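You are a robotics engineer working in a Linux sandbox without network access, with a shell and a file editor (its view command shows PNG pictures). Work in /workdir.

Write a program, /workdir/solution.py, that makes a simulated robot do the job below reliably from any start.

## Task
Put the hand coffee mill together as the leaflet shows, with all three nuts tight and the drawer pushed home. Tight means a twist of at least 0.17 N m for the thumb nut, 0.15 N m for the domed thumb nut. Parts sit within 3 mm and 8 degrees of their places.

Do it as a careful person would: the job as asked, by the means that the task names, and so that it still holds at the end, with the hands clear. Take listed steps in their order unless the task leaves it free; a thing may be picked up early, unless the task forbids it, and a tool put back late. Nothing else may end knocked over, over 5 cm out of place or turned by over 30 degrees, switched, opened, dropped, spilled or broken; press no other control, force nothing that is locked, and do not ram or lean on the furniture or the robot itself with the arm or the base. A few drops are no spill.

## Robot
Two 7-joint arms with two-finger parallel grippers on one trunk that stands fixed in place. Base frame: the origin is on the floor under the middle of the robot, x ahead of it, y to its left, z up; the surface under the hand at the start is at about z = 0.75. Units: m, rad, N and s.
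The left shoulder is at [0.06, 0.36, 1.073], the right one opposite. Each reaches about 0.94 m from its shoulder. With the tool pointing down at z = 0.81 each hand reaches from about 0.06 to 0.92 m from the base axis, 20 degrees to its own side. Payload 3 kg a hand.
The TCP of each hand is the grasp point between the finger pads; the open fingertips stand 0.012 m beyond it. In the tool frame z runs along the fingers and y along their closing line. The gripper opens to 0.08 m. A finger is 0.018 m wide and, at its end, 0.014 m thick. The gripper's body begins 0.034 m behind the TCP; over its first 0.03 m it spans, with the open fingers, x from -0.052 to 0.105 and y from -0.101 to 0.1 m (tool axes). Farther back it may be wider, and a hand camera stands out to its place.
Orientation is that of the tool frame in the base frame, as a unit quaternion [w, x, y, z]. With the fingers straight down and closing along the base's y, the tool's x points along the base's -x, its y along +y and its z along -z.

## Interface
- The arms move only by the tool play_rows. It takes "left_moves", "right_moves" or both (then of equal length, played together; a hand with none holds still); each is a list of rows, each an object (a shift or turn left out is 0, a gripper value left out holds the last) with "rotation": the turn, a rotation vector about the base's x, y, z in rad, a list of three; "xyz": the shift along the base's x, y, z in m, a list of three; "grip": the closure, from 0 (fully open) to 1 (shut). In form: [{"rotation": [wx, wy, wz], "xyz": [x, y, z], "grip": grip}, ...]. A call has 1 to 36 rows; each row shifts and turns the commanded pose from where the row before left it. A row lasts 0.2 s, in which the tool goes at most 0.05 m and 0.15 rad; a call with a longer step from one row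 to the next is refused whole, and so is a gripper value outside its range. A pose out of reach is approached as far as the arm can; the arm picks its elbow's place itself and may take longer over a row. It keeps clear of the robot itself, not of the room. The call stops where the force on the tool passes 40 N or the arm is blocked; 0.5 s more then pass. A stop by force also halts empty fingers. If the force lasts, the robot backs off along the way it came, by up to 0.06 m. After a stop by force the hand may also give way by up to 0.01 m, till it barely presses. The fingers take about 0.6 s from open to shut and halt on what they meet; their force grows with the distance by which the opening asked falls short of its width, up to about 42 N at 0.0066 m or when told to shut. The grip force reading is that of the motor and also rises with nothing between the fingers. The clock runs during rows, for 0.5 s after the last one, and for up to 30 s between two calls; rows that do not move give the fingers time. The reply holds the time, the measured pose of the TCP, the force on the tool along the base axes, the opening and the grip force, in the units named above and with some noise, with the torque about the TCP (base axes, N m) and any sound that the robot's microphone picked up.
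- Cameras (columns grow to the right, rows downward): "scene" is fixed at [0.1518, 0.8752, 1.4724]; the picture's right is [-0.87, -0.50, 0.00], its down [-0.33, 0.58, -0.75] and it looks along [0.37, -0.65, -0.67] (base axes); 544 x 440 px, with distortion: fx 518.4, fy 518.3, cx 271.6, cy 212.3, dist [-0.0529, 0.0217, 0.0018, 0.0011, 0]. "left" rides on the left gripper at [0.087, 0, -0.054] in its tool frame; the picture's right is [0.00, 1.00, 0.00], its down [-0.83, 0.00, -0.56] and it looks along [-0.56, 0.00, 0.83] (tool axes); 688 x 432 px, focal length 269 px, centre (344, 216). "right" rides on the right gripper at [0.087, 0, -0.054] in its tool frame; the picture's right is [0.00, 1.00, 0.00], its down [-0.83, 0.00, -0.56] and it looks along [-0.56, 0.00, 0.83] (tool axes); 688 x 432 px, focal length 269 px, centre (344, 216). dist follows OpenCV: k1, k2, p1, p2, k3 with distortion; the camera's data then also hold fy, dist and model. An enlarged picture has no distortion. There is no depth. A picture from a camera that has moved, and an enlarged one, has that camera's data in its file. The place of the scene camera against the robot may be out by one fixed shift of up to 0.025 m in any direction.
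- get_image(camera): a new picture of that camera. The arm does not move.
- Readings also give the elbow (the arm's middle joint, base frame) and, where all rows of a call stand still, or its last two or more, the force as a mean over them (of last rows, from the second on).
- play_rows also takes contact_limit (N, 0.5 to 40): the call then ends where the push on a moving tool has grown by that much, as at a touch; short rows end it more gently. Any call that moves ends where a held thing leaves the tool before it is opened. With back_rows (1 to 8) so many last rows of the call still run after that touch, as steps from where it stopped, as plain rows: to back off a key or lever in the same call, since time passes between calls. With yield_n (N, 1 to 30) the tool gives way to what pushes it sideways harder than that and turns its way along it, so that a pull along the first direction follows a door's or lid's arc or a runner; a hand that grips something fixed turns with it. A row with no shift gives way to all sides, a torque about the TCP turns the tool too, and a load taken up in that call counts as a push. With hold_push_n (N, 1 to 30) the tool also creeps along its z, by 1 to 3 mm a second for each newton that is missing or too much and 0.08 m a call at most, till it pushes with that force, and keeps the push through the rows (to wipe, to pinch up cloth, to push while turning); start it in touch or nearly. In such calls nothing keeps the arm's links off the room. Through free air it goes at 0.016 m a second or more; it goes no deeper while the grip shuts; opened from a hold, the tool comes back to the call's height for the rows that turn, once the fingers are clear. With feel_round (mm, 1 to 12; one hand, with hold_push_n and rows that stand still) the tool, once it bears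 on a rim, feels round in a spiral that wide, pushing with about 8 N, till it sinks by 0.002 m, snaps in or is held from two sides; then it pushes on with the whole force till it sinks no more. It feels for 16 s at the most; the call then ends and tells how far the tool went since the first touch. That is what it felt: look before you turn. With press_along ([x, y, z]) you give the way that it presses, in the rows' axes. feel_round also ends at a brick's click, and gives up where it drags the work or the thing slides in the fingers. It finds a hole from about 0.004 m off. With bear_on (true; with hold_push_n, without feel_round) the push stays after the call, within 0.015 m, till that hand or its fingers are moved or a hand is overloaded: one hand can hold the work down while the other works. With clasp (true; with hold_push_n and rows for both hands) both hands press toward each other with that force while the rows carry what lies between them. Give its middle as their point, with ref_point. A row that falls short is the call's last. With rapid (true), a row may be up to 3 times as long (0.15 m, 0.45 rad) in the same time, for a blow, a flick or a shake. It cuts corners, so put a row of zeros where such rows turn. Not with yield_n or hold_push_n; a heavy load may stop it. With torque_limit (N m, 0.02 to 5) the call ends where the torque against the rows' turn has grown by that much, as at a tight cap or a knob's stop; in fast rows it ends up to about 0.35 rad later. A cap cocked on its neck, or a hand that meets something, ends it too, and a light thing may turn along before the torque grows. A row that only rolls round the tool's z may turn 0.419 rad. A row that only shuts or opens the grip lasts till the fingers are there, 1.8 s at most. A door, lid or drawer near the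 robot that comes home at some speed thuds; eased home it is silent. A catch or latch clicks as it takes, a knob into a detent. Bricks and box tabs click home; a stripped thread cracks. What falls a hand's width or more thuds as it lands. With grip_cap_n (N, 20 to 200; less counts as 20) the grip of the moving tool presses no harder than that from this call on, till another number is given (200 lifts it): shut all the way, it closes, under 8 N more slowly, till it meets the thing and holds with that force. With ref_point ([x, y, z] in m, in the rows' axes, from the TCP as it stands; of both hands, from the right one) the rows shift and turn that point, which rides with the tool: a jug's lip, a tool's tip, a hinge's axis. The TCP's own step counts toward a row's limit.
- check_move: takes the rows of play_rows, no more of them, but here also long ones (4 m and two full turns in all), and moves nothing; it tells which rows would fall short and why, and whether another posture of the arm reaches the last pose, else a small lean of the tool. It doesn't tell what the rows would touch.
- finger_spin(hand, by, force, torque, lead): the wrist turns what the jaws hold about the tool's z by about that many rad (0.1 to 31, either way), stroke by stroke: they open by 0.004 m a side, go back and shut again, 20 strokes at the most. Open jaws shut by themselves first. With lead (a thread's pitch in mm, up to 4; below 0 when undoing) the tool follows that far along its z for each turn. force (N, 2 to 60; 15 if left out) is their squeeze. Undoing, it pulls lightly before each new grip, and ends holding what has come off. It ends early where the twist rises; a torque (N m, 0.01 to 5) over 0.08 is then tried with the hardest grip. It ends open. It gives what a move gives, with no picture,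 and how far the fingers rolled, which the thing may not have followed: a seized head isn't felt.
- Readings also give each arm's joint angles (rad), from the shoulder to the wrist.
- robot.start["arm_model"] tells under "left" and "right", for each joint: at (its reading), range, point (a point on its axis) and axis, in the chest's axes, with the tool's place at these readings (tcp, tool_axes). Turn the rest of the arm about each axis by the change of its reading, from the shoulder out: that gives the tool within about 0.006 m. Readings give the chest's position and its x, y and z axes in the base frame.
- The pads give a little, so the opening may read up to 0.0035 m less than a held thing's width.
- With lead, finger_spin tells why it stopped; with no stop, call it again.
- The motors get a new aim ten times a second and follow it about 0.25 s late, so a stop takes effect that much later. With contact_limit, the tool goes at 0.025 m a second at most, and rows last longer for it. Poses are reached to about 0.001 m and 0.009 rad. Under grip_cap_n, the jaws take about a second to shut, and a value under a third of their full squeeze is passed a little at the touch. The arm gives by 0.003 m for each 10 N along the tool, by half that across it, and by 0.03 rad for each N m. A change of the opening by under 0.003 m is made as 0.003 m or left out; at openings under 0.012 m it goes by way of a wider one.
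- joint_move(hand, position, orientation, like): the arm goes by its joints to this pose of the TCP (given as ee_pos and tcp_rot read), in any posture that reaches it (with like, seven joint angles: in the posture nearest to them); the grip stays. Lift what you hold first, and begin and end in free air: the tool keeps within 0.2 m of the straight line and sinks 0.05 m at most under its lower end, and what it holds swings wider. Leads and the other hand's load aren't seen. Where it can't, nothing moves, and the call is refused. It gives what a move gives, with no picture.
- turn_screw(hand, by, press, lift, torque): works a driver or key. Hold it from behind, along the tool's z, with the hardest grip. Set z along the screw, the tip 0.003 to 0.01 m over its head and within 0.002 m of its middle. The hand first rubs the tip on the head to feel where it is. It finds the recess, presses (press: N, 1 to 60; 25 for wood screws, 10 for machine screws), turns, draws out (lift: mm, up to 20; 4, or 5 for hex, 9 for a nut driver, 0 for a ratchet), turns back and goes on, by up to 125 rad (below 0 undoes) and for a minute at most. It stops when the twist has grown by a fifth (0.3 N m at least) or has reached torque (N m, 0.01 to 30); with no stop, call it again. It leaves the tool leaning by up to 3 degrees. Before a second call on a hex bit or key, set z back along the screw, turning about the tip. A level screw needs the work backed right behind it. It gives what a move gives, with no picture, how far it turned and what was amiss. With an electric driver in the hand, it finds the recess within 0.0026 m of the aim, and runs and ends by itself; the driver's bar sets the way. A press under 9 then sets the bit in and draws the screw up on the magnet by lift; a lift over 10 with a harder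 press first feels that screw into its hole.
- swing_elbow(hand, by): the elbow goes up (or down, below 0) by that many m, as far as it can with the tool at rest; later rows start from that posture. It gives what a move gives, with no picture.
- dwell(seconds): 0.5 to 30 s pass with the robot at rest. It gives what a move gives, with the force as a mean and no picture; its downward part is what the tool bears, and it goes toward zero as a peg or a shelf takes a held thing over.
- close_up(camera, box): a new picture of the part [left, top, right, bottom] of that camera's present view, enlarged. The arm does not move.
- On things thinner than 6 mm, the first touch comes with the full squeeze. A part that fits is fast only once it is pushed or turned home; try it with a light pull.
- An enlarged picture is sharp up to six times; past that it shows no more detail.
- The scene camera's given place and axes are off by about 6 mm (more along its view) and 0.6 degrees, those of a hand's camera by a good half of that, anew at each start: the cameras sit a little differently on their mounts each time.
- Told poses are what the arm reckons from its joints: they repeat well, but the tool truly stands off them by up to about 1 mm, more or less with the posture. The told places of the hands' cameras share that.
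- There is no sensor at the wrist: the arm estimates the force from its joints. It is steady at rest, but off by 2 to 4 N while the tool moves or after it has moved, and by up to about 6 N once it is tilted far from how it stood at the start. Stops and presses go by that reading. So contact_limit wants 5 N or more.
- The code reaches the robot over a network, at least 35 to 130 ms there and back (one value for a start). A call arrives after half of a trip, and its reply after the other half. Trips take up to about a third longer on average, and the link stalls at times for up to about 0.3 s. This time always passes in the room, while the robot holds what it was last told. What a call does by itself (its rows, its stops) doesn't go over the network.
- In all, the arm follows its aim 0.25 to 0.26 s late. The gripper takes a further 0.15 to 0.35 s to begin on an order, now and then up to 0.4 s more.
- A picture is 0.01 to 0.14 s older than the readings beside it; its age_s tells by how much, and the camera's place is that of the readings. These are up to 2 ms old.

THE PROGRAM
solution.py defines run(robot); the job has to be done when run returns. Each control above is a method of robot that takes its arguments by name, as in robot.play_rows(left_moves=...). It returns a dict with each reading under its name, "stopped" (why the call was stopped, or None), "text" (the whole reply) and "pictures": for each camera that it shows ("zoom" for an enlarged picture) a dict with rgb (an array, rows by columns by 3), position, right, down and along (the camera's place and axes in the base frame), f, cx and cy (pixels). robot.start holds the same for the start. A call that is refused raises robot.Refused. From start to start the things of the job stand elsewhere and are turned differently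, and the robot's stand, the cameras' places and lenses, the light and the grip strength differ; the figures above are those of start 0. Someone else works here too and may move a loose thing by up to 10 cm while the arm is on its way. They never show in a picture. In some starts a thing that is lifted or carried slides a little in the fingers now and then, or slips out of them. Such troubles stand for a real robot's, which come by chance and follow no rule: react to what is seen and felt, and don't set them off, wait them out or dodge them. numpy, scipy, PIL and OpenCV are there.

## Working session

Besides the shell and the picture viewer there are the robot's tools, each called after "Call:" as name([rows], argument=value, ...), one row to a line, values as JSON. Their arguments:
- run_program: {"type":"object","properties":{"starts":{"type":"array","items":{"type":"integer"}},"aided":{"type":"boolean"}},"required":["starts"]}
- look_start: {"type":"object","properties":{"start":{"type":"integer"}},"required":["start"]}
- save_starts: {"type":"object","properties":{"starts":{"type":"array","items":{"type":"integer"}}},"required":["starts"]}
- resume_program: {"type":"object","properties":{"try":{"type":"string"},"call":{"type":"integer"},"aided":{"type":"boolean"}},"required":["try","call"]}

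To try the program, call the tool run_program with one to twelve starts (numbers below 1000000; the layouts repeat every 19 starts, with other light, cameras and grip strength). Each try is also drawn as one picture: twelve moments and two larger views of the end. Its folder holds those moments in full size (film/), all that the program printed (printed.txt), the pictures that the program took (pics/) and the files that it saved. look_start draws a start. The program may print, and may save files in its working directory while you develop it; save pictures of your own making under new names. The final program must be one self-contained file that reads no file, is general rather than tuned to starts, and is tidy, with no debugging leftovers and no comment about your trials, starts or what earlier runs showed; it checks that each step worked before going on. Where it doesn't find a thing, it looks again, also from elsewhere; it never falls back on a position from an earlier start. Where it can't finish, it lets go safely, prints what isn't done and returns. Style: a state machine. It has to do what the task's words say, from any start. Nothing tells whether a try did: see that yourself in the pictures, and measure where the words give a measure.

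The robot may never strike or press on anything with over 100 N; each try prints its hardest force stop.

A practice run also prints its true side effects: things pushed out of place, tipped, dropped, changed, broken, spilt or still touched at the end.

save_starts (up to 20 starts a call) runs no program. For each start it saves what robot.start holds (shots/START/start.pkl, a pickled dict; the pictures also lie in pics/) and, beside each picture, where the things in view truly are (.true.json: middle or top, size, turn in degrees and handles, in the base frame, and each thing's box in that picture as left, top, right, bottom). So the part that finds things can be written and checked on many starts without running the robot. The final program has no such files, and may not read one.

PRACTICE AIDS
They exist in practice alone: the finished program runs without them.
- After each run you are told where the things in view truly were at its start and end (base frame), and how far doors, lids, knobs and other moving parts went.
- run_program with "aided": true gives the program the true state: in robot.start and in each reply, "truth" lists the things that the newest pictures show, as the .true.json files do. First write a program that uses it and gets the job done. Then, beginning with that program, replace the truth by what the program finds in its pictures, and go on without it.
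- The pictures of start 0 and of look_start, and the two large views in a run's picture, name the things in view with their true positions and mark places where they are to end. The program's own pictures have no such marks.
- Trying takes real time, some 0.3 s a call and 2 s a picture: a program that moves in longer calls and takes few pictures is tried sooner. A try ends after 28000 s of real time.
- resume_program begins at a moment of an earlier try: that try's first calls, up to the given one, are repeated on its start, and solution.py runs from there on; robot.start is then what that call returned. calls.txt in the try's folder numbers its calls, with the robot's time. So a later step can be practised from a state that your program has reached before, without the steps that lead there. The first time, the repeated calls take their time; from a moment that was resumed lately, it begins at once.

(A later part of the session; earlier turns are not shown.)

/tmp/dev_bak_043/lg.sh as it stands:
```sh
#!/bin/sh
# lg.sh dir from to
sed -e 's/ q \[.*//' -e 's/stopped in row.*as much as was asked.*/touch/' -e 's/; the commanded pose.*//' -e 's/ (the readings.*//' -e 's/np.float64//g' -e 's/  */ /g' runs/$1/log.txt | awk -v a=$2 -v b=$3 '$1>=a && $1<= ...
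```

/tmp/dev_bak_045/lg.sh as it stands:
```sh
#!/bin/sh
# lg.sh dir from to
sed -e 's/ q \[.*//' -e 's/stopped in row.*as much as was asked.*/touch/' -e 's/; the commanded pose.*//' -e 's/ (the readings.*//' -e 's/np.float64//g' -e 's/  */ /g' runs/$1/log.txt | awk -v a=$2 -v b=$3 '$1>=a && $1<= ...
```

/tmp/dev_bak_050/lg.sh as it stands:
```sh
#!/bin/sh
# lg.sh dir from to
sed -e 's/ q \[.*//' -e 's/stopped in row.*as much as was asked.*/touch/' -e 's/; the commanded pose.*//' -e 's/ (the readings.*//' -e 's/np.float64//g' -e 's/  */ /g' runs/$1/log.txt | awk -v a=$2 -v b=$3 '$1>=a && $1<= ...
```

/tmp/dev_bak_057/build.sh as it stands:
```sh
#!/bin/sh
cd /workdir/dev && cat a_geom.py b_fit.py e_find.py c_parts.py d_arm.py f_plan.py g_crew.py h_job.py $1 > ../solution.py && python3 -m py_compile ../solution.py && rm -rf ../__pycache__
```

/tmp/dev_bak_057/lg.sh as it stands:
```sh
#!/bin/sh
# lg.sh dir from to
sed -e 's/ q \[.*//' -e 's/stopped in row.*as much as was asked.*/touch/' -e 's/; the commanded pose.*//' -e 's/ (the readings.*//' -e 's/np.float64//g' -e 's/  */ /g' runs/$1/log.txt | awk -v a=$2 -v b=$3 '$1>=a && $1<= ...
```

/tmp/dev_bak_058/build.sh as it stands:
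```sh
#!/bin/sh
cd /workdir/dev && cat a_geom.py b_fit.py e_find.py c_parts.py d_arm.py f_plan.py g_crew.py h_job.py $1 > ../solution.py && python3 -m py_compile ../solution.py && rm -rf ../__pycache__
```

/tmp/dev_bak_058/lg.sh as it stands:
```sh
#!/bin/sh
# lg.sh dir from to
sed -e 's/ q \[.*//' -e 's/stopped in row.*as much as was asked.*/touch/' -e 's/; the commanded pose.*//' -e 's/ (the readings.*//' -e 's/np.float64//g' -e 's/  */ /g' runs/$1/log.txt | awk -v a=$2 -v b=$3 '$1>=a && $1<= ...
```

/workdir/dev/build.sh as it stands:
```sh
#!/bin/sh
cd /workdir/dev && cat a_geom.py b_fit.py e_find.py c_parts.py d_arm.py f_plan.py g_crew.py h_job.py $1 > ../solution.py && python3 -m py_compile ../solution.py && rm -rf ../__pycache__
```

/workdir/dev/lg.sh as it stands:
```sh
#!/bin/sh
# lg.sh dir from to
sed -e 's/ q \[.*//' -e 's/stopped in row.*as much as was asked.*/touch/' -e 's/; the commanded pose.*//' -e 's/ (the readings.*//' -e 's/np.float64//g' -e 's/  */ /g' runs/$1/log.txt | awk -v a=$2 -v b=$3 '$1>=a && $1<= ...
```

```bash
cd /workdir; sh dev/lg.sh 061_start187 0 900 170 | grep -v "swing_elbow\|joint_move\|fit d\|feel short\|grip \|PLAN\|RECOVER\|CARRY\|square d" | head -44; echo ---- 193; grep -B6 -A6 "passed 40\|force on the tool" runs/059_start193/log.txt | sed -e 's/ q \[.*//' -e 's/  */ /g' | cut -c1-200 | head -30; echo --- 190; sh dev/lg.sh 059_start190 60 400 170 | grep "move \|SETBACK\|orient\|grip" | head -30
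```

```text
 443.3 c274 FIND second thumb nut
 454.8 c280 make_out d000 second thumb nut met 0.32 ev 3 [472.8 287.5 752.0] y-46.4 t17.3 -> [517.6 241.0 760.6] y-85.0 t66.0
 483.8 c291 spot second thumb nut 0.21 [493.4 321.1 747.9] y-0.0 t0.0 | 0.09 [488.4 321.0 756.9] y109.9 t53.7 | 0.07 [494.9 322.2 768.5] y180.0 t180.0 tint [[0.28, -1.04]
 505.3 c295 make_out d002 second thumb nut met 0.62 ev 75 [500.0 325.3 771.9] y134.7 t146.4 -> [500.2 324.9 772.1] y43.8 t146.6
 515.9 c299 make_out d003 second thumb nut met 0.70 ev 83 [500.2 324.9 772.1] y43.8 t146.6 -> [500.2 325.0 772.5] y10.8 t147.4
 515.9 c299 SHOVE second thumb nut
 542.9 c302 SETBACK no hand could take it as it lay
 544.1 c303 FIND second thumb nut
 566.2 c315 spot case 0.28 [612.3 303.6 749.3] y12.9 t0.1 | 0.14 [619.4 271.9 749.6] y102.3 t0.1 | 0.11 [607.4 325.9 750.2] y12.5 t0.1 tint [[0.41, -0.35], [0.27, -0.2]]
 566.2 c315 orient [612.3 303.6 749.3] y-167.1 t0.0 tops [0.53, 0.49] fronts [113, -1, -19, -23]
 595.7 c326 calib left [-3.51 1.25 -1.79] [-0.005 0.0028 0.004 ] met 0.66 [612.4 303.1 749.8] y-167.1 t0.0
 595.7 c326 orient [612.4 303.1 749.8] y-167.1 t0.0 tops [0.66, 0.57] fronts [48, -24, -27, -17]
 595.7 c326 FIND second thumb nut
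 607.2 c330 make_out d004 second thumb nut met 0.63 ev 79 [500.2 325.0 772.5] y10.8 t147.4 -> [500.2 324.8 771.6] y11.1 t146.7
 618.3 c334 make_out d005 second thumb nut met 0.63 ev 69 [500.2 324.8 771.6] y11.1 t146.7 -> [499.9 325.0 771.9] y11.2 t147.4
 618.3 c334 move left crank at [489.0 301.4 750.0] y108.5 t0.0 h-2.8>-2.8 lean -0.00>-0.00 to [393.9 498.5 750.0] y108.5 t0.0 cpu 14.2
 618.3 c334 GRASP second thumb nut
 650.3 c345 SET_DOWN second thumb nut
 657.0 c353 move right second thumb nut at [499.9 325.0 771.9] y11.2 t147.4 h-2.9>-2.9 lean 0.80>-0.24 to [388.2 243.6 762.3] y-86.1 t88.9 cpu 10.3
 657.0 c353 GRASP second thumb nut
 691.3 c365 calib right [0.39 0.87 5.52] [ 0.0021 0.0002 -0.0004] met 0.60 [613.8 303.1 750.0] y-167.4 t0.0
 697.2 c367 move left second thumb nut at [498.7 315.9 758.6] y10.4 t143.4 h0.3>0.8 lean -0.30>0.95 to [384.6 247.3 764.8] y-121.0 t74.0 cpu 9.7
 697.2 c367 GRASP second thumb nut
 719.8 c370 FIND second thumb nut
 725.0 c374 make_out d014 second thumb nut met 0.61 ev 86 [498.7 315.9 758.6] y10.4 t143.4 -> [493.4 312.2 767.7] y-180.0 t179.9
 735.3 c378 make_out d015 second thumb nut met 0.68 ev 99 [493.4 312.2 767.7] y-180.0 t179.9 -> [493.3 311.8 767.6] y140.0 t179.4
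 735.3 c378 move left second thumb nut at [493.3 311.8 767.6] y140.0 t179.4 h0.1>-1.0 lean -0.30>0.88 to [384.8 273.2 768.0] y56.4 t112.5 cpu 0.8
 735.3 c378 GRASP second thumb nut
 742.9 c379 track [ 0.21 0.32 -0.31 2.54 -1.5 -0.09 1.54] real [ 0.39 0.33 -0.47 2.59 -1.26 -0.15 1.33]
 752.2 c389 call play_rows 2.0s stopped in row 5 (left hand): the held thing left the tool
 752.2 c389 travel: the part slipped out of the fingers from [492.7 311.4 785.4] y-175.2 t162.3 h0.09 [0.76, 0.53, -0.81, 2.58, -1.16, -0.35, 1.36] to [384.0 275.5 780.1]
 752.2 c389 SETBACK the part slipped out of the fingers
 752.2 c389 FIND second thumb nut
 757.5 c393 make_out d018 second thumb nut met 0.70 ev 102 [466.9 301.9 770.3] y125.6 t165.6 -> [473.8 306.0 767.7] y-15.2 t179.6
 767.8 c397 make_out d019 second thumb nut met 0.58 ev 76 [473.8 306.0 767.7] y-15.2 t179.6 -> [474.0 306.2 767.1] y42.0 t179.3
 767.8 c397 move left second thumb nut at [474.0 306.2 767.1] y42.0 t179.3 h0.5>1.5 lean -0.30>0.88 to [380.3 288.3 768.1] y121.8 t112.8 cpu 0.9
 767.8 c397 GRASP second thumb nut
 794.9 c410 SET_DOWN second thumb nut
 801.0 c417 FIND second thumb nut
 807.8 c421 make_out d023 second thumb nut met 0.79 ev 118 [380.0 288.7 768.1] y121.9 t112.7 -> [378.2 302.0 753.2] y-108.4 t49.5
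 817.8 c425 make_out d024 second thumb nut met 0.62 ev 75 [378.2 302.0 753.2] y-108.4 t49.5 -> [378.8 301.8 753.4] y-153.2 t49.4
 817.8 c425 move left second thumb nut at [378.8 301.8 753.4] y-153.2 t49.4 h1.3>1.4 lean 0.55>1.41 fit cpu 3.7
 817.8 c425 GRASP second thumb nut
 840.6 c437 SEAT second thumb nut
---- 193
 487.9 c283 grip 24.1 30.8
 488.9 c285 fit d066 match second met 0.84 d [-0.1 0.3 0.3] [ 0.3 -0.2 -0. ] [664.9 -4.5 764.5] y0.1 t0.8
 488.9 c285 CARRY second thumb nut
 492.3 c286 SEAT second thumb nut
 492.3 c287 fit d067 match second met 0.84 d [-0.3 -0.1 -0.1] [-0.1 0.1 -0. ] rel [-58.9 -58.3 108.7] y15.3 t0.3
 492.3 c288 fit d068 sight_case case met 0.92 d [0.3 0.9 0.1] [ 0. -0. 0.4] [660.3 268.1 750.5] y-21.1 t0.0
 496.5 c292 call play_rows 1.5s stopped in row 3 (left hand): the force on the tool changed by as much as was asked; the commanded pose now lies on the row's line, as far along as the tool got 
 496.5 c292 feel short -0.0 F [-2.5, 0.5, -1.3] side [-0.2 0.2 -0. ]
 497.7 c293 grip 34.2 0.0
 499.5 c295 CHECK second thumb nut
 499.5 c296 fit d069 sight_case case met 0.90 d [ 0. -0.1 0. ] [ 0. 0. -0.2] [660.3 268.0 750.5] y-21.4 t0.0
 499.5 c297 fit d070 match second met 0.81 d [ 0.1 -0.1 0.5] [ 0. 0.1 -0. ] rel [-58.0 -58.1 97.4] y14.8 t0.1
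 499.5 c297 PLAN second thumb nut
--
 724.2 c393 fit d096 match collar met 0.82 d [ 0.4 0.1 -0.1] [-0. -0.1 0. ] rel [50.3 158.9 20.6] y22.4 t0.1
 724.2 c393 CARRY collar
 727.7 c394 SEAT collar
 727.7 c395 fit d097 match collar met 0.84 d [-0.2 0.2 0.2] [0.1 0.4 0. ] rel [0.0 0.3 175.5] y-0.1 t0.3
 727.7 c396 fit d098 sight_case case met 0.85 d [-0.6 0.2 0.3] [0. 0. 0.1] [657.5 265.8 750.6] y-22.3 t0.0
 727.7 c397 square d099 [0.69, 0.67, 0.57, 0.69] False [-0.0 -0.0 154.7] y56.7 t0.0
 732.6 c401 call play_rows 2.0s stopped in row 7 (left hand): the force on the tool changed by as much as was asked; the commanded pose now lies on the row's line, as far along as the tool got 
 732.6 c401 feel short 9.4 F [0.2, 0.9, -1.2] side [0.1 0.2 9.4]
 739.7 c402 call play_rows 7.1s stopped in row 2 (left hand): it sank and bears again, or is held from two sides; the commanded pose is now the measured one 
 739.7 c402 wriggle short 1.2 F [-0.1, -0.6, -0.5] side [0. 0.5 1.2]
 740.9 c403 grip 41.4 0.1
 742.6 c405 CHECK collar
 742.6 c406 fit d100 sight_case case met 0.87 d [-1.4 -0.8 -0.1] [ 0. 0. -0.2] [656.1 265.0 750.5] y-22.5 t0.0
--
1077.8 c568 make_out d136 domed nut met 0.55 ev 75 [448.7 347.9 750.0] y0.0 t2.8 -> [448.8 347.9 750.0] y-0.1 t0.7
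1077.8 c568 PLAN domed nut
--- 190
 78.0 c48 orient [620.8 268.5 750.0] y-2.0 t0.1 tops [0.66, 0.55] fronts [98, -14, -28, -20]
 78.0 c48 move left case at [620.8 268.5 750.0] y-2.0 t0.1 h-0.0>-0.0 lean 0.00>-0.00 to [590.8 268.5 750.0] y-2.0 t0.0 cpu 18.4
 121.1 c57 grip 49.6 20.6
 123.2 c60 SETBACK the part slipped out of the fingers
 145.2 c72 orient [613.7 266.8 749.8] y-4.6 t0.0 tops [0.6, 0.5] fronts [79, 10, -25, -55]
 167.9 c78 call joint_move 4.1s None 
 172.7 c82 orient [613.9 266.7 749.5] y-4.7 t0.0 tops [0.66, 0.55] fronts [95, -14, -22, -15]
 172.7 c82 move left case at [613.9 266.7 749.5] y-4.7 t0.0 h-0.1>-0.1 lean 0.00>-0.00 to [583.9 266.7 750.0] y-4.7 t0.0 cpu 17.4
 204.6 c90 grip 49.6 20.6
 206.5 c93 SETBACK the part slipped out of the fingers
 227.8 c105 orient [605.6 266.5 749.2] y-8.7 t0.0 tops [0.58, 0.48] fronts [81, -19, -20, -38]
 250.6 c113 orient [606.1 266.0 749.6] y-8.8 t0.0 tops [0.63, 0.53] fronts [96, -19, -23, -16]
 250.6 c113 move left case at [606.1 266.0 749.6] y-8.8 t0.0 h-0.2>0.1 lean 0.00>-0.00 to [606.1 266.0 750.0] y6.2 t0.0 cpu 12.6
 278.6 c122 grip 49.6 20.8
 280.8 c125 SETBACK the part slipped out of the fingers
 301.9 c137 orient [609.1 262.5 750.0] y-1.1 t0.0 tops [0.6, 0.5] fronts [87, -24, -14, -58]
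 327.4 c147 orient [609.3 262.7 749.8] y-1.1 t0.1 tops [0.66, 0.55] fronts [100, -16, -18, -18]
 327.4 c147 move left case at [609.3 262.7 749.8] y-1.1 t0.1 h-0.0>-0.0 lean 0.00>-0.00 to [579.3 262.7 750.0] y-1.1 t0.0 cpu 15.5
 357.9 c156 grip 49.6 21.2
 360.1 c159 SETBACK the part slipped out of the fingers
```

```bash
cd /workdir; grep -n "stopped in" runs/059_start193/log.txt | grep -v "as much as was asked\|held thing left\|it sank" | cut -c1-220; n=$(grep -n "stopped in" runs/059_start193/log.txt | grep -v "as much as was asked\|held thing left\|it sank" | head -1 | cut -d: -f1); sed -e 's/ q \[.*//' -e 's/  */ /g' runs/059_start193/log.txt | sed -n "$((n-22)),$((n+12))p" | cut -c1-200; sed -n '/^class Arm/,$p' dev/d_arm.py | sed -n '/def call/,$p' | grep -v '^\s*$' | sed -n '1,400p' | awk '/def feel/,/def wriggle/'
```

```text
342:1087.9 c572    call play_rows 1.7s stopped in row 4 (left hand): the force on the tool passed its limit at 40 N (the readings are from after the stop); the commanded pose is now the measured one  q [-0.15, 0.34, 0.11
1015.5 c540 PLAN domed nut
1015.5 c540 move left domed nut at [472.7 387.2 770.0] y-13.9 t179.7 h-2.1>-2.1 lean -0.45>1.02 to [455.3 371.5 774.5] y-27.7 t95.7 cpu 9.3
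1015.5 c540 GRASP domed nut
1031.3 c542 fit d132 match domed met 0.75 d [0.4 0.4 0.4] [0.2 0.4 0. ] [473.1 387.6 770.4] y-13.9 t179.8
1033.8 c544 feel short -0.0 F [1.0, -0.7, -1.7] side [ 0.1 -0.4 -0. ]
1037.4 c548 grip 23.9 31.3
1038.4 c550 fit d133 match domed met 0.79 d [-1.1 0.2 -0. ] [-0.3 -0.5 -0. ] [472.2 387.8 790.2] y-13.9 t179.5
1038.4 c550 CARRY domed nut
1045.7 c552 call joint_move 2.7s None 
1051.8 c553 SET_DOWN domed nut
1051.8 c554 fit d134 match domed met 0.81 d [0.1 0.2 0.3] [-0. 0. 0.] [455.9 372.5 788.2] y-27.8 t95.9
1055.3 c558 feel short 0.4 F [3.3, -1.0, -0.9] side [-0.1 0.1 0.4]
1056.5 c559 grip 33.7 0.1
1057.7 c560 PLAN domed nut
1057.7 c560 FIND domed nut
1067.9 c564 make_out d135 domed nut met 0.65 ev 75 [455.5 371.7 763.7] y-27.9 t95.7 -> [448.7 347.9 750.0] y0.0 t2.8
1077.8 c568 make_out d136 domed nut met 0.55 ev 75 [448.7 347.9 750.0] y0.0 t2.8 -> [448.8 347.9 750.0] y-0.1 t0.7
1077.8 c568 PLAN domed nut
1077.8 c568 move left domed nut at [448.8 347.9 750.0] y-0.1 t0.7 h-2.9>-3.0 lean 0.00>0.01 fit cpu 0.5
1077.8 c568 GRASP domed nut
1085.1 c570 fit d137 match domed met 0.57 d [-0.2 -0.3 -0.3] [ 0. -0. -0.2] [448.6 347.6 749.7] y-0.3 t0.7
1085.1 c570 fit d138 match domed met 0.58 d [-0.2 -0.3 -0.3] [ 0.1 -0.1 -1.2] [448.6 347.6 749.7] y-1.3 t0.7
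1087.9 c572 call play_rows 1.7s stopped in row 4 (left hand): the force on the tool passed its limit at 40 N (the readings are from after the stop); the commanded pose is now the measured one 
1087.9 c572 feel short -0.4 F [0.3, 0.1, -1.2] side [-0.3 -0.1 -0.4]
1091.5 c576 grip 23.9 31.4
1092.5 c578 fit d139 match domed met 0.78 d [-0. 0.5 0.7] [-0.5 -0.6 -0. ] [448.4 347.8 769.9] y-0.4 t0.2
1092.5 c578 CARRY domed nut
1096.1 c579 SEAT domed nut
1096.1 c580 fit d140 match domed met 0.79 d [ 1. -0.5 0.3] [-0.4 0.4 0. ] rel [2.1 -0.3 176.4] y15.1 t0.5
1096.1 c581 fit d141 sight_case case met 0.75 d [ 1.1 -0.2 0.3] [ 0.1 0.1 -0.3] [675.0 257.5 750.5] y-22.7 t0.1
1096.1 c582 square d142 [0.72, 0.72, 0.72, 0.72] False [0.3 1.2 154.7] y70.6 t0.1
1100.5 c586 call play_rows 1.5s stopped in row 3 (left hand): the force on the tool changed by as much as was asked; the commanded pose now lies on the row's line, as far along as the tool got 
1100.5 c586 feel short 1.3 F [-0.6, 0.3, -0.6] side [-0.2 -0.4 1.4]
1101.7 c587 grip 34.0 0.2
1103.5 c589 CHECK domed nut
    def feel(self, target, guard=TOUCH):
        """Goes slowly to a pose, or till it touches something; returns how far it fell short."""
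        way = unit(target[:3, 3] - self.tool[:3, 3])
        self.follow(between(self.tool, target, stride=5 * MM), guard=guard)
        return (target[:3, 3] - self.tool[:3, 3]) @ way
    def wriggle(self, target, way):
```

```bash
cd /workdir; sh dev/build.sh z_debug.py; cp -r dev /tmp/dev_bak_061
```

```text
(no output)
```

Call:
run_program(starts=[196,197,198,199,208,209,210,211,212,213,214,215])

```text
start 196: the program ran to its end; ended at 1107 s after 693 calls; force stops 0; side effects: none; picture: runs/062_start196/film.png
truly, at the start (base frame, m): mill case middle [0.637, 0.263, 0.802], turned 174.0 degrees; burr spindle middle [0.763, 0.351, 0.808], turned 81.0 degrees; ring burr middle [0.601, 0.442, 0.765], turned 147.0 degrees; hopper middle [0.658, 0.597, 0.777], turned 120.0 degrees; thrust collar middle [0.51, 0.36, 0.754], turned 87.0 degrees; crank middle [0.706, 0.038, 0.769], turned 77.0 degrees; grounds drawer middle [0.356, 0.166, 0.771], turned -57.0 degrees; thumb nut middle [0.427, 0.376, 0.759], turned 166.0 degrees; thumb nut middle [0.593, 0.109, 0.759], turned 106.0 degrees; domed thumb nut middle [0.483, 0.093, 0.76], turned -20.0 degrees; vanilla syrup middle [0.628, -0.165, 0.816], turned -84.0 degrees; mint syrup middle [0.558, -0.24, 0.816], turned -87.0 degrees
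truly, at the end (base frame, m): mill case middle [0.634, 0.264, 0.802], turned -173.0 degrees; burr spindle middle [0.634, 0.264, 0.862], turned -90.0 degrees; ring burr middle [0.634, 0.264, 0.832], turned -173.0 degrees; hopper middle [0.634, 0.264, 0.864], turned 63.0 degrees; thrust collar middle [0.634, 0.264, 0.895], turned 153.0 degrees; crank middle [0.59, 0.259, 0.918], turned -173.0 degrees; grounds drawer middle [0.632, 0.284, 0.783], turned -173.0 degrees; thumb nut middle [0.584, 0.199, 0.85], turned 70.0 degrees; thumb nut middle [0.684, 0.329, 0.85], turned -93.0 degrees; domed thumb nut middle [0.633, 0.264, 0.919], turned 97.0 degrees
ring burr: the ring burr will not go in
drawer: the part slipped out of the fingers
The mill is put together.

start 197: the program ran to its end; ended at 1360 s after 765 calls; force stops 0; side effects: none; picture: runs/062_start197/film.png
truly, at the start (base frame, m): mill case middle [0.664, 0.305, 0.802], turned -91.0 degrees; burr spindle middle [0.491, 0.161, 0.808], turned 61.0 degrees; ring burr middle [0.405, 0.332, 0.765], turned 172.0 degrees; hopper middle [0.556, 0.62, 0.777], turned -159.0 degrees; thrust collar middle [0.493, 0.504, 0.754], turned 127.0 degrees; crank middle [0.602, 0.159, 0.769], turned 14.0 degrees; grounds drawer middle [0.536, 0.014, 0.771], turned -82.0 degrees; thumb nut middle [0.698, 0.181, 0.759], turned -101.0 degrees; thumb nut middle [0.533, 0.359, 0.759], turned 137.0 degrees; domed thumb nut middle [0.662, 0.425, 0.76], turned 1.0 degrees; vanilla syrup middle [0.578, -0.115, 0.816], turned -84.0 degrees; mint syrup middle [0.508, -0.19, 0.816], turned -87.0 degrees; cherry syrup middle [0.668, -0.195, 0.816], turned -98.0 degrees
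truly, at the end (base frame, m): mill case middle [0.635, 0.303, 0.802], turned -48.0 degrees; burr spindle middle [0.636, 0.302, 0.863], turned 36.0 degrees; ring burr middle [0.636, 0.302, 0.832], turned 132.0 degrees; hopper middle [0.636, 0.302, 0.864], turned 177.0 degrees; thrust collar middle [0.637, 0.302, 0.895], turned 117.0 degrees; crank middle [0.667, 0.269, 0.917], turned -47.0 degrees; grounds drawer middle [0.62, 0.29, 0.783], turned -48.0 degrees; thumb nut middle [0.553, 0.306, 0.85], turned -134.0 degrees; thumb nut middle [0.717, 0.299, 0.85], turned 38.0 degrees; domed thumb nut middle [0.637, 0.301, 0.919], turned -144.0 degrees; syrup stand middle [0.563, -0.38, 0.767], turned -90.0 degrees
second thumb nut: the part slipped out of the fingers
crank: the part slipped out of the fingers
crank: the part slipped out of the fingers
The mill is put together.

start 198: the program ran to its end; ended at 1252 s after 709 calls; force stops 0; side effects: none; picture: runs/062_start198/film.png
truly, at the start (base frame, m): mill case middle [0.653, 0.28, 0.802], turned -175.0 degrees; burr spindle middle [0.664, 0.585, 0.808], turned 23.0 degrees; ring burr middle [0.4, 0.496, 0.765], turned -156.0 degrees; hopper middle [0.552, 0.527, 0.777], turned 106.0 degrees; thrust collar middle [0.392, 0.213, 0.754], turned -82.0 degrees; crank middle [0.74, 0.078, 0.769], turned -101.0 degrees; grounds drawer middle [0.571, 0.037, 0.771], turned -49.0 degrees; thumb nut middle [0.473, 0.291, 0.759], turned -128.0 degrees; thumb nut middle [0.868, 0.042, 0.759], turned 15.0 degrees; domed thumb nut middle [0.528, 0.368, 0.76], turned -127.0 degrees; vanilla syrup middle [0.578, -0.115, 0.816], turned -84.0 degrees; mint syrup middle [0.508, -0.19,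 0.816], turned -87.0 degrees; cherry syrup middle [0.668, -0.195, 0.816], turned -98.0 degrees
truly, at the end (base frame, m): mill case middle [0.592, 0.297, 0.802], turned -61.0 degrees; burr spindle middle [0.593, 0.297, 0.862], turned -154.0 degrees; ring burr middle [0.592, 0.297, 0.832], turned -60.0 degrees; hopper middle [0.593, 0.297, 0.864], turned 164.0 degrees; thrust collar middle [0.593, 0.297, 0.895], turned -82.0 degrees; crank middle [0.616, 0.259, 0.918], turned -58.0 degrees; grounds drawer middle [0.575, 0.288, 0.783], turned -61.0 degrees; thumb nut middle [0.671, 0.275, 0.85], turned -143.0 degrees; thumb nut middle [0.513, 0.32, 0.85], turned -72.0 degrees; domed thumb nut middle [0.593, 0.296, 0.919], turned -49.0 degrees; syrup stand middle [0.563, -0.38, 0.767], turned -90.0 degrees
case: the part slipped out of the fingers
The mill is put together.

start 199: the program ran to its end; ended at 985 s after 560 calls; force stops 0; side effects: none; picture: runs/062_start199/film.png
truly, at the start (base frame, m): mill case middle [0.723, 0.198, 0.802], turned 180.0 degrees; burr spindle middle [0.481, 0.362, 0.808], turned -2.0 degrees; ring burr middle [0.582, 0.101, 0.765], turned -14.0 degrees; hopper middle [0.735, 0.598, 0.777], turned -10.0 degrees; thrust collar middle [0.685, 0.444, 0.754], turned 11.0 degrees; crank middle [0.741, -0.005, 0.769], turned 42.0 degrees; grounds drawer middle [0.456, -0.057, 0.771], turned -168.0 degrees; thumb nut middle [0.531, 0.238, 0.759], turned 32.0 degrees; thumb nut middle [0.6, -0.035, 0.759], turned -155.0 degrees; domed thumb nut middle [0.72, 0.08, 0.76], turned 45.0 degrees; vanilla syrup middle [0.628, -0.165, 0.816], turned -84.0 degrees; mint syrup middle [0.558, -0.24, 0.816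], turned -87.0 degrees; cherry syrup middle [0.718, -0.245, 0.816], turned -98.0 degrees
truly, at the end (base frame, m): mill case middle [0.686, 0.225, 0.802], turned -150.0 degrees; burr spindle middle [0.686, 0.225, 0.862], turned 113.0 degrees; ring burr middle [0.687, 0.224, 0.832], turned -150.0 degrees; hopper middle [0.687, 0.225, 0.864], turned 76.0 degrees; thrust collar middle [0.687, 0.225, 0.895], turned -93.0 degrees; crank middle [0.648, 0.203, 0.918], turned -150.0 degrees; grounds drawer middle [0.675, 0.241, 0.783], turned -150.0 degrees; thumb nut middle [0.665, 0.146, 0.85], turned -112.0 degrees; thumb nut middle [0.707, 0.304, 0.85], turned 150.0 degrees; domed thumb nut middle [0.686, 0.225, 0.919], turned 7.0 degrees
The mill is put together.

start 208: the program ran to its end; ended at 1141 s after 664 calls; force stops 0; side effects: none; picture: runs/062_start208/film.png
truly, at the start (base frame, m): mill case middle [0.696, 0.193, 0.802], turned 180.0 degrees; burr spindle middle [0.483, 0.374, 0.808], turned 124.0 degrees; ring burr middle [0.56, 0.357, 0.765], turned 0.0 degrees; hopper middle [0.726, 0.531, 0.777], turned -68.0 degrees; thrust collar middle [0.572, 0.179, 0.754], turned -160.0 degrees; crank middle [0.82, -0.044, 0.769], turned -61.0 degrees; grounds drawer middle [0.615, -0.019, 0.771], turned -48.0 degrees; thumb nut middle [0.448, 0.266, 0.759], turned 10.0 degrees; thumb nut middle [0.441, 0.162, 0.759], turned 161.0 degrees; domed thumb nut middle [0.714, 0.393, 0.76], turned 23.0 degrees; vanilla syrup middle [0.678, -0.165, 0.816], turned -84.0 degrees; mint syrup middle [0.608, -0.24, 0.816], turned -87.0 degrees; cherry syrup middle [0.768, -0.245, 0.816], turned -98.0 degrees; syrup stand middle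 [0.663, -0.43, 0.767], turned -90.0 degrees
truly, at the end (base frame, m): mill case middle [0.721, 0.164, 0.802], turned -166.0 degrees; burr spindle middle [0.721, 0.164, 0.862], turned -82.0 degrees; ring burr middle [0.72, 0.163, 0.832], turned -167.0 degrees; hopper middle [0.721, 0.164, 0.864], turned -122.0 degrees; thrust collar middle [0.721, 0.163, 0.895], turned 40.0 degrees; crank middle [0.678, 0.153, 0.918], turned -166.0 degrees; grounds drawer middle [0.716, 0.182, 0.783], turned -166.0 degrees; thumb nut middle [0.678, 0.094, 0.85], turned -52.0 degrees; thumb nut middle [0.764, 0.234, 0.85], turned -110.0 degrees; domed thumb nut middle [0.72, 0.163, 0.919], turned 100.0 degrees
drawer: the part slipped out of the fingers
drawer: the part slipped out of the fingers
The mill is put together.

start 209: the program ran to its end; ended at 971 s after 593 calls; force stops 0; side effects: none; picture: runs/062_start209/film.png
truly, at the start (base frame, m): mill case middle [0.622, 0.269, 0.802], turned -2.0 degrees; burr spindle middle [0.753, 0.283, 0.808], turned -66.0 degrees; ring burr middle [0.444, 0.287, 0.765], turned -62.0 degrees; hopper middle [0.667, 0.592, 0.777], turned 71.0 degrees; thrust collar middle [0.552, 0.386, 0.754], turned -53.0 degrees; crank middle [0.488, 0.1, 0.769], turned 25.0 degrees; grounds drawer middle [0.495, -0.053, 0.771], turned 137.0 degrees; thumb nut middle [0.44, 0.187, 0.759], turned -108.0 degrees; thumb nut middle [0.771, 0.056, 0.759], turned 58.0 degrees; domed thumb nut middle [0.756, 0.195, 0.76], turned 28.0 degrees; vanilla syrup middle [0.628, -0.165, 0.816], turned -84.0 degrees; mint syrup middle [0.558, -0.24, 0.816], turned -87.0 degrees; cherry syrup middle [0.718, -0.245, 0.816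], turned -98.0 degrees
truly, at the end (base frame, m): mill case middle [0.616, 0.271, 0.802], turned 1.0 degrees; burr spindle middle [0.617, 0.272, 0.862], turned 84.0 degrees; ring burr middle [0.616, 0.272, 0.832], turned 1.0 degrees; hopper middle [0.617, 0.272, 0.864], turned 46.0 degrees; thrust collar middle [0.618, 0.272, 0.895], turned -51.0 degrees; crank middle [0.662, 0.272, 0.918], turned 1.0 degrees; grounds drawer middle [0.617, 0.252, 0.783], turned 1.0 degrees; thumb nut middle [0.559, 0.212, 0.85], turned -125.0 degrees; thumb nut middle [0.673, 0.331, 0.85], turned 44.0 degrees; domed thumb nut middle [0.618, 0.272, 0.919], turned 78.0 degrees
The mill is put together.

start 210: the program ran to its end; ended at 1507 s after 816 calls; force stops 0; side effects: none; picture: runs/062_start210/film.png
truly, at the start (base frame, m): mill case middle [0.762, 0.296, 0.802], turned -173.0 degrees; burr spindle middle [0.595, 0.226, 0.808], turned 99.0 degrees; ring burr middle [0.505, 0.416, 0.765], turned 16.0 degrees; hopper middle [0.659, 0.554, 0.777], turned 93.0 degrees; thrust collar middle [0.67, 0.421, 0.754], turned 147.0 degrees; crank middle [0.773, 0.015, 0.769], turned 175.0 degrees; grounds drawer middle [0.533, 0.05, 0.771], turned 93.0 degrees; thumb nut middle [0.58, 0.327, 0.759], turned 117.0 degrees; thumb nut middle [0.576, 0.43, 0.759], turned 60.0 degrees; domed thumb nut middle [0.565, 0.162, 0.76], turned -77.0 degrees; vanilla syrup middle [0.678, -0.115, 0.816], turned -84.0 degrees; mint syrup middle [0.608, -0.19, 0.816], turned -87.0 degrees; cherry syrup middle [0.768, -0.195, 0.816], turned -98.0 degrees
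truly, at the end (base frame, m): mill case middle [0.738, 0.294, 0.802], turned -139.0 degrees; burr spindle middle [0.737, 0.294, 0.862], turned -143.0 degrees; ring burr middle [0.738, 0.294, 0.832], turned 41.0 degrees; hopper middle [0.737, 0.294, 0.864], turned 86.0 degrees; thrust collar middle [0.737, 0.294, 0.895], turned 120.0 degrees; crank middle [0.703, 0.265, 0.918], turned -139.0 degrees; grounds drawer middle [0.725, 0.309, 0.783], turned -139.0 degrees; thumb nut middle [0.732, 0.212, 0.85], turned 100.0 degrees; thumb nut middle [0.743, 0.376, 0.85], turned 142.0 degrees; domed thumb nut middle [0.736, 0.294, 0.919], turned -94.0 degrees
second thumb nut: the part slipped out of the fingers
second thumb nut: the part slipped out of the fingers
second thumb nut: the part slipped out of the fingers
crank: the fingers did not close on the crank as they should
crank: the fingers did not close on the crank as they should
drawer: the part slipped out of the fingers
The mill is put together.

start 211: the program ran to its end; ended at 1014 s after 603 calls; force stops 0; side effects: none; picture: runs/062_start211/film.png
truly, at the start (base frame, m): mill case middle [0.657, 0.207, 0.802], turned -170.0 degrees; burr spindle middle [0.522, 0.325, 0.808], turned -53.0 degrees; ring burr middle [0.606, 0.409, 0.765], turned 15.0 degrees; hopper middle [0.667, 0.592, 0.777], turned 137.0 degrees; thrust collar middle [0.682, 0.371, 0.754], turned 58.0 degrees; crank middle [0.429, 0.275, 0.769], turned -64.0 degrees; grounds drawer middle [0.849, -0.067, 0.771], turned -55.0 degrees; thumb nut middle [0.673, 0.05, 0.759], turned 152.0 degrees; thumb nut middle [0.471, 0.05, 0.759], turned 157.0 degrees; domed thumb nut middle [0.604, -0.068, 0.76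], turned 22.0 degrees; mint syrup middle [0.558, -0.24, 0.816], turned -87.0 degrees; vanilla syrup middle [0.628, -0.165, 0.816], turned -84.0 degrees; cherry syrup middle [0.718, -0.245, 0.816], turned -98.0 degrees
truly, at the end (base frame, m): mill case middle [0.658, 0.216, 0.802], turned -174.0 degrees; burr spindle middle [0.658, 0.216, 0.862], turned -1.0 degrees; ring burr middle [0.659, 0.216, 0.832], turned 6.0 degrees; hopper middle [0.658, 0.216, 0.864], turned 51.0 degrees; thrust collar middle [0.658, 0.216, 0.895], turned -8.0 degrees; crank middle [0.614, 0.211, 0.918], turned -174.0 degrees; grounds drawer middle [0.656, 0.235, 0.783], turned -174.0 degrees; thumb nut middle [0.607, 0.152, 0.85], turned -41.0 degrees; thumb nut middle [0.709, 0.28, 0.85], turned 115.0 degrees; domed thumb nut middle [0.658, 0.216, 0.919], turned -19.0 degrees
The mill is put together.

start 212: the program ran to its end; ended at 1034 s after 617 calls; force stops 0; side effects: none; picture: runs/062_start212/film.png
truly, at the start (base frame, m): mill case middle [0.664, 0.262, 0.802], turned -85.0 degrees; burr spindle middle [0.655, 0.105, 0.808], turned -68.0 degrees; ring burr middle [0.533, 0.33, 0.765], turned -1.0 degrees; hopper middle [0.692, 0.539, 0.777], turned 176.0 degrees; thrust collar middle [0.766, 0.393, 0.754], turned 95.0 degrees; crank middle [0.72, 0.065, 0.769], turned -95.0 degrees; grounds drawer middle [0.492, 0.065, 0.771], turned -1.0 degrees; thumb nut middle [0.666, -0.007, 0.759], turned 155.0 degrees; thumb nut middle [0.785, 0.035, 0.759], turned 41.0 degrees; domed thumb nut middle [0.573, 0.389, 0.76], turned 84.0 degrees; vanilla syrup middle [0.628, -0.165, 0.816], turned -84.0 degrees; mint syrup middle [0.558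, -0.24, 0.816], turned -87.0 degrees; cherry syrup middle [0.718, -0.245, 0.816], turned -98.0 degrees
truly, at the end (base frame, m): mill case middle [0.631, 0.233, 0.802], turned -54.0 degrees; burr spindle middle [0.632, 0.233, 0.862], turned 29.0 degrees; ring burr middle [0.631, 0.232, 0.832], turned -54.0 degrees; hopper middle [0.632, 0.233, 0.864], turned 172.0 degrees; thrust collar middle [0.632, 0.233, 0.895], turned 42.0 degrees; crank middle [0.658, 0.197, 0.918], turned -54.0 degrees; grounds drawer middle [0.616, 0.221, 0.783], turned -54.0 degrees; thumb nut middle [0.55, 0.245, 0.85], turned 144.0 degrees; thumb nut middle [0.712, 0.221, 0.85], turned 166.0 degrees; domed thumb nut middle [0.632, 0.232, 0.919], turned 11.0 degrees
The mill is put together.

start 213: the program ran to its end; ended at 1343 s after 738 calls; force stops 0; side effects: none; picture: runs/062_start213/film.png
truly, at the start (base frame, m): mill case middle [0.695, 0.293, 0.802], turned 57.0 degrees; burr spindle middle [0.625, 0.599, 0.808], turned 93.0 degrees; ring burr middle [0.5, 0.31, 0.765], turned -161.0 degrees; hopper middle [0.429, 0.484, 0.777], turned 103.0 degrees; thrust collar middle [0.529, 0.22, 0.754], turned -83.0 degrees; crank middle [0.621, 0.076, 0.769], turned 99.0 degrees; grounds drawer middle [0.472, 0.026, 0.771], turned 129.0 degrees; thumb nut middle [0.775, 0.089, 0.759], turned -76.0 degrees; thumb nut middle [0.725, 0.098, 0.759], turned 93.0 degrees; domed thumb nut middle [0.464, 0.207, 0.76], turned -128.0 degrees; vanilla syrup middle [0.628, -0.165, 0.816], turned -84.0 degrees; mint syrup middle [0.558, -0.24, 0.816], turned -87.0 degrees; cherry syrup middle [0.718, -0.245, 0.816], turned -98.0 degrees
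truly, at the end (base frame, m): mill case middle [0.676, 0.267, 0.802], turned -142.0 degrees; burr spindle middle [0.676, 0.267, 0.862], turned 121.0 degrees; ring burr middle [0.677, 0.267, 0.832], turned -141.0 degrees; hopper middle [0.677, 0.267, 0.864], turned 83.0 degrees; thrust collar middle [0.676, 0.267, 0.895], turned -156.0 degrees; crank middle [0.641, 0.24, 0.918], turned -142.0 degrees; grounds drawer middle [0.664, 0.282, 0.783], turned -142.0 degrees; thumb nut middle [0.666, 0.186, 0.85], turned 115.0 degrees; thumb nut middle [0.686, 0.349, 0.85], turned -48.0 degrees; domed thumb nut middle [0.676, 0.266, 0.919], turned -54.0 degrees
case: the part slipped out of the fingers
spindle: the part slipped out of the fingers
spindle: the fingers did not close on the spindle as they should
spindle: the fingers did not close on the spindle as they should
spindle: the fingers did not close on the spindle as they should
The mill is put together.

start 214: the program ran to its end; ended at 1205 s after 712 calls; force stops 0; side effects: none; picture: runs/062_start214/film.png
truly, at the start (base frame, m): mill case middle [0.617, 0.328, 0.802], turned 152.0 degrees; burr spindle middle [0.708, 0.544, 0.808], turned -82.0 degrees; ring burr middle [0.615, 0.507, 0.765], turned -117.0 degrees; hopper middle [0.535, 0.667, 0.777], turned -180.0 degrees; thrust collar middle [0.528, 0.469, 0.754], turned 42.0 degrees; crank middle [0.655, -0.032, 0.769], turned 22.0 degrees; grounds drawer middle [0.574, 0.121, 0.771], turned 131.0 degrees; thumb nut middle [0.709, 0.17, 0.759], turned -158.0 degrees; thumb nut middle [0.709, 0.039, 0.759], turned -53.0 degrees; domed thumb nut middle [0.452, 0.155, 0.76], turned -129.0 degrees; vanilla syrup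 middle [0.578, -0.115, 0.816], turned -84.0 degrees; mint syrup middle [0.508, -0.19, 0.816], turned -87.0 degrees; cherry syrup middle [0.668, -0.195, 0.816], turned -98.0 degrees
truly, at the end (base frame, m): mill case middle [0.59, 0.327, 0.802], turned -161.0 degrees; burr spindle middle [0.59, 0.327, 0.862], turned -78.0 degrees; ring burr middle [0.591, 0.327, 0.832], turned -161.0 degrees; hopper middle [0.59, 0.326, 0.864], turned -116.0 degrees; thrust collar middle [0.59, 0.326, 0.895], turned -41.0 degrees; crank middle [0.548, 0.312, 0.918], turned -161.0 degrees; grounds drawer middle [0.584, 0.346, 0.783], turned -161.0 degrees; thumb nut middle [0.626, 0.401, 0.85], turned 45.0 degrees; thumb nut middle [0.554, 0.254, 0.85], turned -127.0 degrees; domed thumb nut middle [0.589, 0.326, 0.919], turned 133.0 degrees; syrup stand middle [0.563, -0.38, 0.767], turned -90.0 degrees
spindle: the spindle has begun to slide in the fingers
spindle: the spindle has begun to slide in the fingers
crank: the crank does not sit in the fingers as it should
crank: the part slipped out of the fingers
The mill is put together.

start 215: the program ran to its end; ended at 1083 s after 633 calls; force stops 0; side effects: none; picture: runs/062_start215/film.png
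truly, at the start (base frame, m): mill case middle [0.637, 0.263, 0.802], turned 174.0 degrees; burr spindle middle [0.763, 0.351, 0.808], turned 81.0 degrees; ring burr middle [0.601, 0.442, 0.765], turned 147.0 degrees; hopper middle [0.658, 0.597, 0.777], turned 120.0 degrees; thrust collar middle [0.51, 0.36, 0.754], turned 87.0 degrees; crank middle [0.706, 0.038, 0.769], turned 77.0 degrees; grounds drawer middle [0.356, 0.166, 0.771], turned -57.0 degrees; thumb nut middle [0.427, 0.376, 0.759], turned 166.0 degrees; thumb nut middle [0.593, 0.109, 0.759], turned 106.0 degrees; domed thumb nut middle [0.483, 0.093, 0.76], turned -20.0 degrees; vanilla syrup middle [0.628, -0.165, 0.816], turned -84.0 degrees; mint syrup middle [0.558, -0.24, 0.816], turned -87.0 degrees; cherry syrup middle [0.718, -0.245, 0.816], turned -98.0 degrees
truly, at the end (base frame, m): mill case middle [0.64, 0.265, 0.802], turned -171.0 degrees; burr spindle middle [0.639, 0.264, 0.862], turned -178.0 degrees; ring burr middle [0.64, 0.265, 0.832], turned -171.0 degrees; hopper middle [0.64, 0.264, 0.864], turned 54.0 degrees; thrust collar middle [0.64, 0.264, 0.895], turned -23.0 degrees; crank middle [0.596, 0.257, 0.918], turned -171.0 degrees; grounds drawer middle [0.636, 0.284, 0.783], turned -171.0 degrees; thumb nut middle [0.688, 0.331, 0.85], turned 133.0 degrees; thumb nut middle [0.592, 0.198, 0.85], turned -61.0 degrees; domed thumb nut middle [0.639, 0.264, 0.919], turned 48.0 degrees
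drawer: the part slipped out of the fingers
The mill is put together.
```

```bash
cd /workdir && wc -l dev/*.py solution.py && cat dev/build.sh && ls runs | tail -20
```

```text
   261 dev/a_geom.py
   205 dev/b_fit.py
   195 dev/c_parts.py
   378 dev/d_arm.py
    92 dev/dim2.py
    36 dev/dim3.py
    75 dev/dimfit.py
   247 dev/e_find.py
   640 dev/f_plan.py
   494 dev/g_crew.py
   496 dev/h_job.py
    30 dev/lay.py
    50 dev/lib0.py
    84 dev/mock.py
    13 dev/mont.py
    14 dev/mosaic.py
    26 dev/off.py
    40 dev/rect.py
    13 dev/st.py
     8 dev/sv.py
    17 dev/t1.py
     8 dev/t10.py
     6 dev/t11.py
     9 dev/t12.py
     8 dev/t13.py
    18 dev/t14.py
    19 dev/t15.py
    20 dev/t16.py
    18 dev/t17.py
    15 dev/t18.py
    17 dev/t19.py
    23 dev/t2.py
    10 dev/t20.py
    13 dev/t21.py
    15 dev/t22.py
    30 dev/t23.py
    10 dev/t24.py
    18 dev/t25.py
    13 dev/t26.py
    18 dev/t27.py
    11 dev/t28.py
    12 dev/t29.py
    26 dev/t3.py
    16 dev/t30.py
    17 dev/t31.py
     6 dev/t32.py
    13 dev/t33.py
    16 dev/t34.py
     5 dev/t35.py
    75 dev/t36.py
    21 dev/t37.py
    17 dev/t38.py
     7 dev/t39.py
    22 dev/t4.py
     8 dev/t40.py
    17 dev/t41.py
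    17 dev/t42.py
    16 dev/t43.py
     8 dev/t44.py
    10 dev/t45.py
    13 dev/t46.py
    16 dev/t47.py
    11 dev/t48.py
     2 dev/t49.py
    16 dev/t5.py
     8 dev/t50.py
    20 dev/t51.py
    13 dev/t52.py
    12 dev/t53.py
    30 dev/t54.py
    12 dev/t55.py
    10 dev/t56.py
    13 dev/t57.py
     9 dev/t58.py
    42 dev/t59.py
    30 dev/t6.py
    30 dev/t60.py
    66 dev/t61.py
    17 dev/t62.py
    16 dev/t7.py
     7 dev/t8.py
    27 dev/t9.py
    16 dev/tv.py
   105 dev/x1.py
    23 dev/x2.py
    47 dev/x3.py
    16 dev/x4.py
    16 dev/x5.py
   110 dev/z_debug.py
    19 dev/z_drop.py
    14 dev/z_res.py
    12 dev/z_x1.py
  3026 solution.py
  7866 total
#!/bin/sh
cd /workdir/dev && cat a_geom.py b_fit.py e_find.py c_parts.py d_arm.py f_plan.py g_crew.py h_job.py $1 > ../solution.py && python3 -m py_compile ../solution.py && rm -rf ../__pycache__
059_start190
059_start191
059_start192
059_start193
059_start194
059_start195
060_start187
061_start187
062_start196
062_start197
062_start198
062_start199
062_start208
062_start209
062_start210
062_start211
062_start212
062_start213
062_start214
062_start215
```

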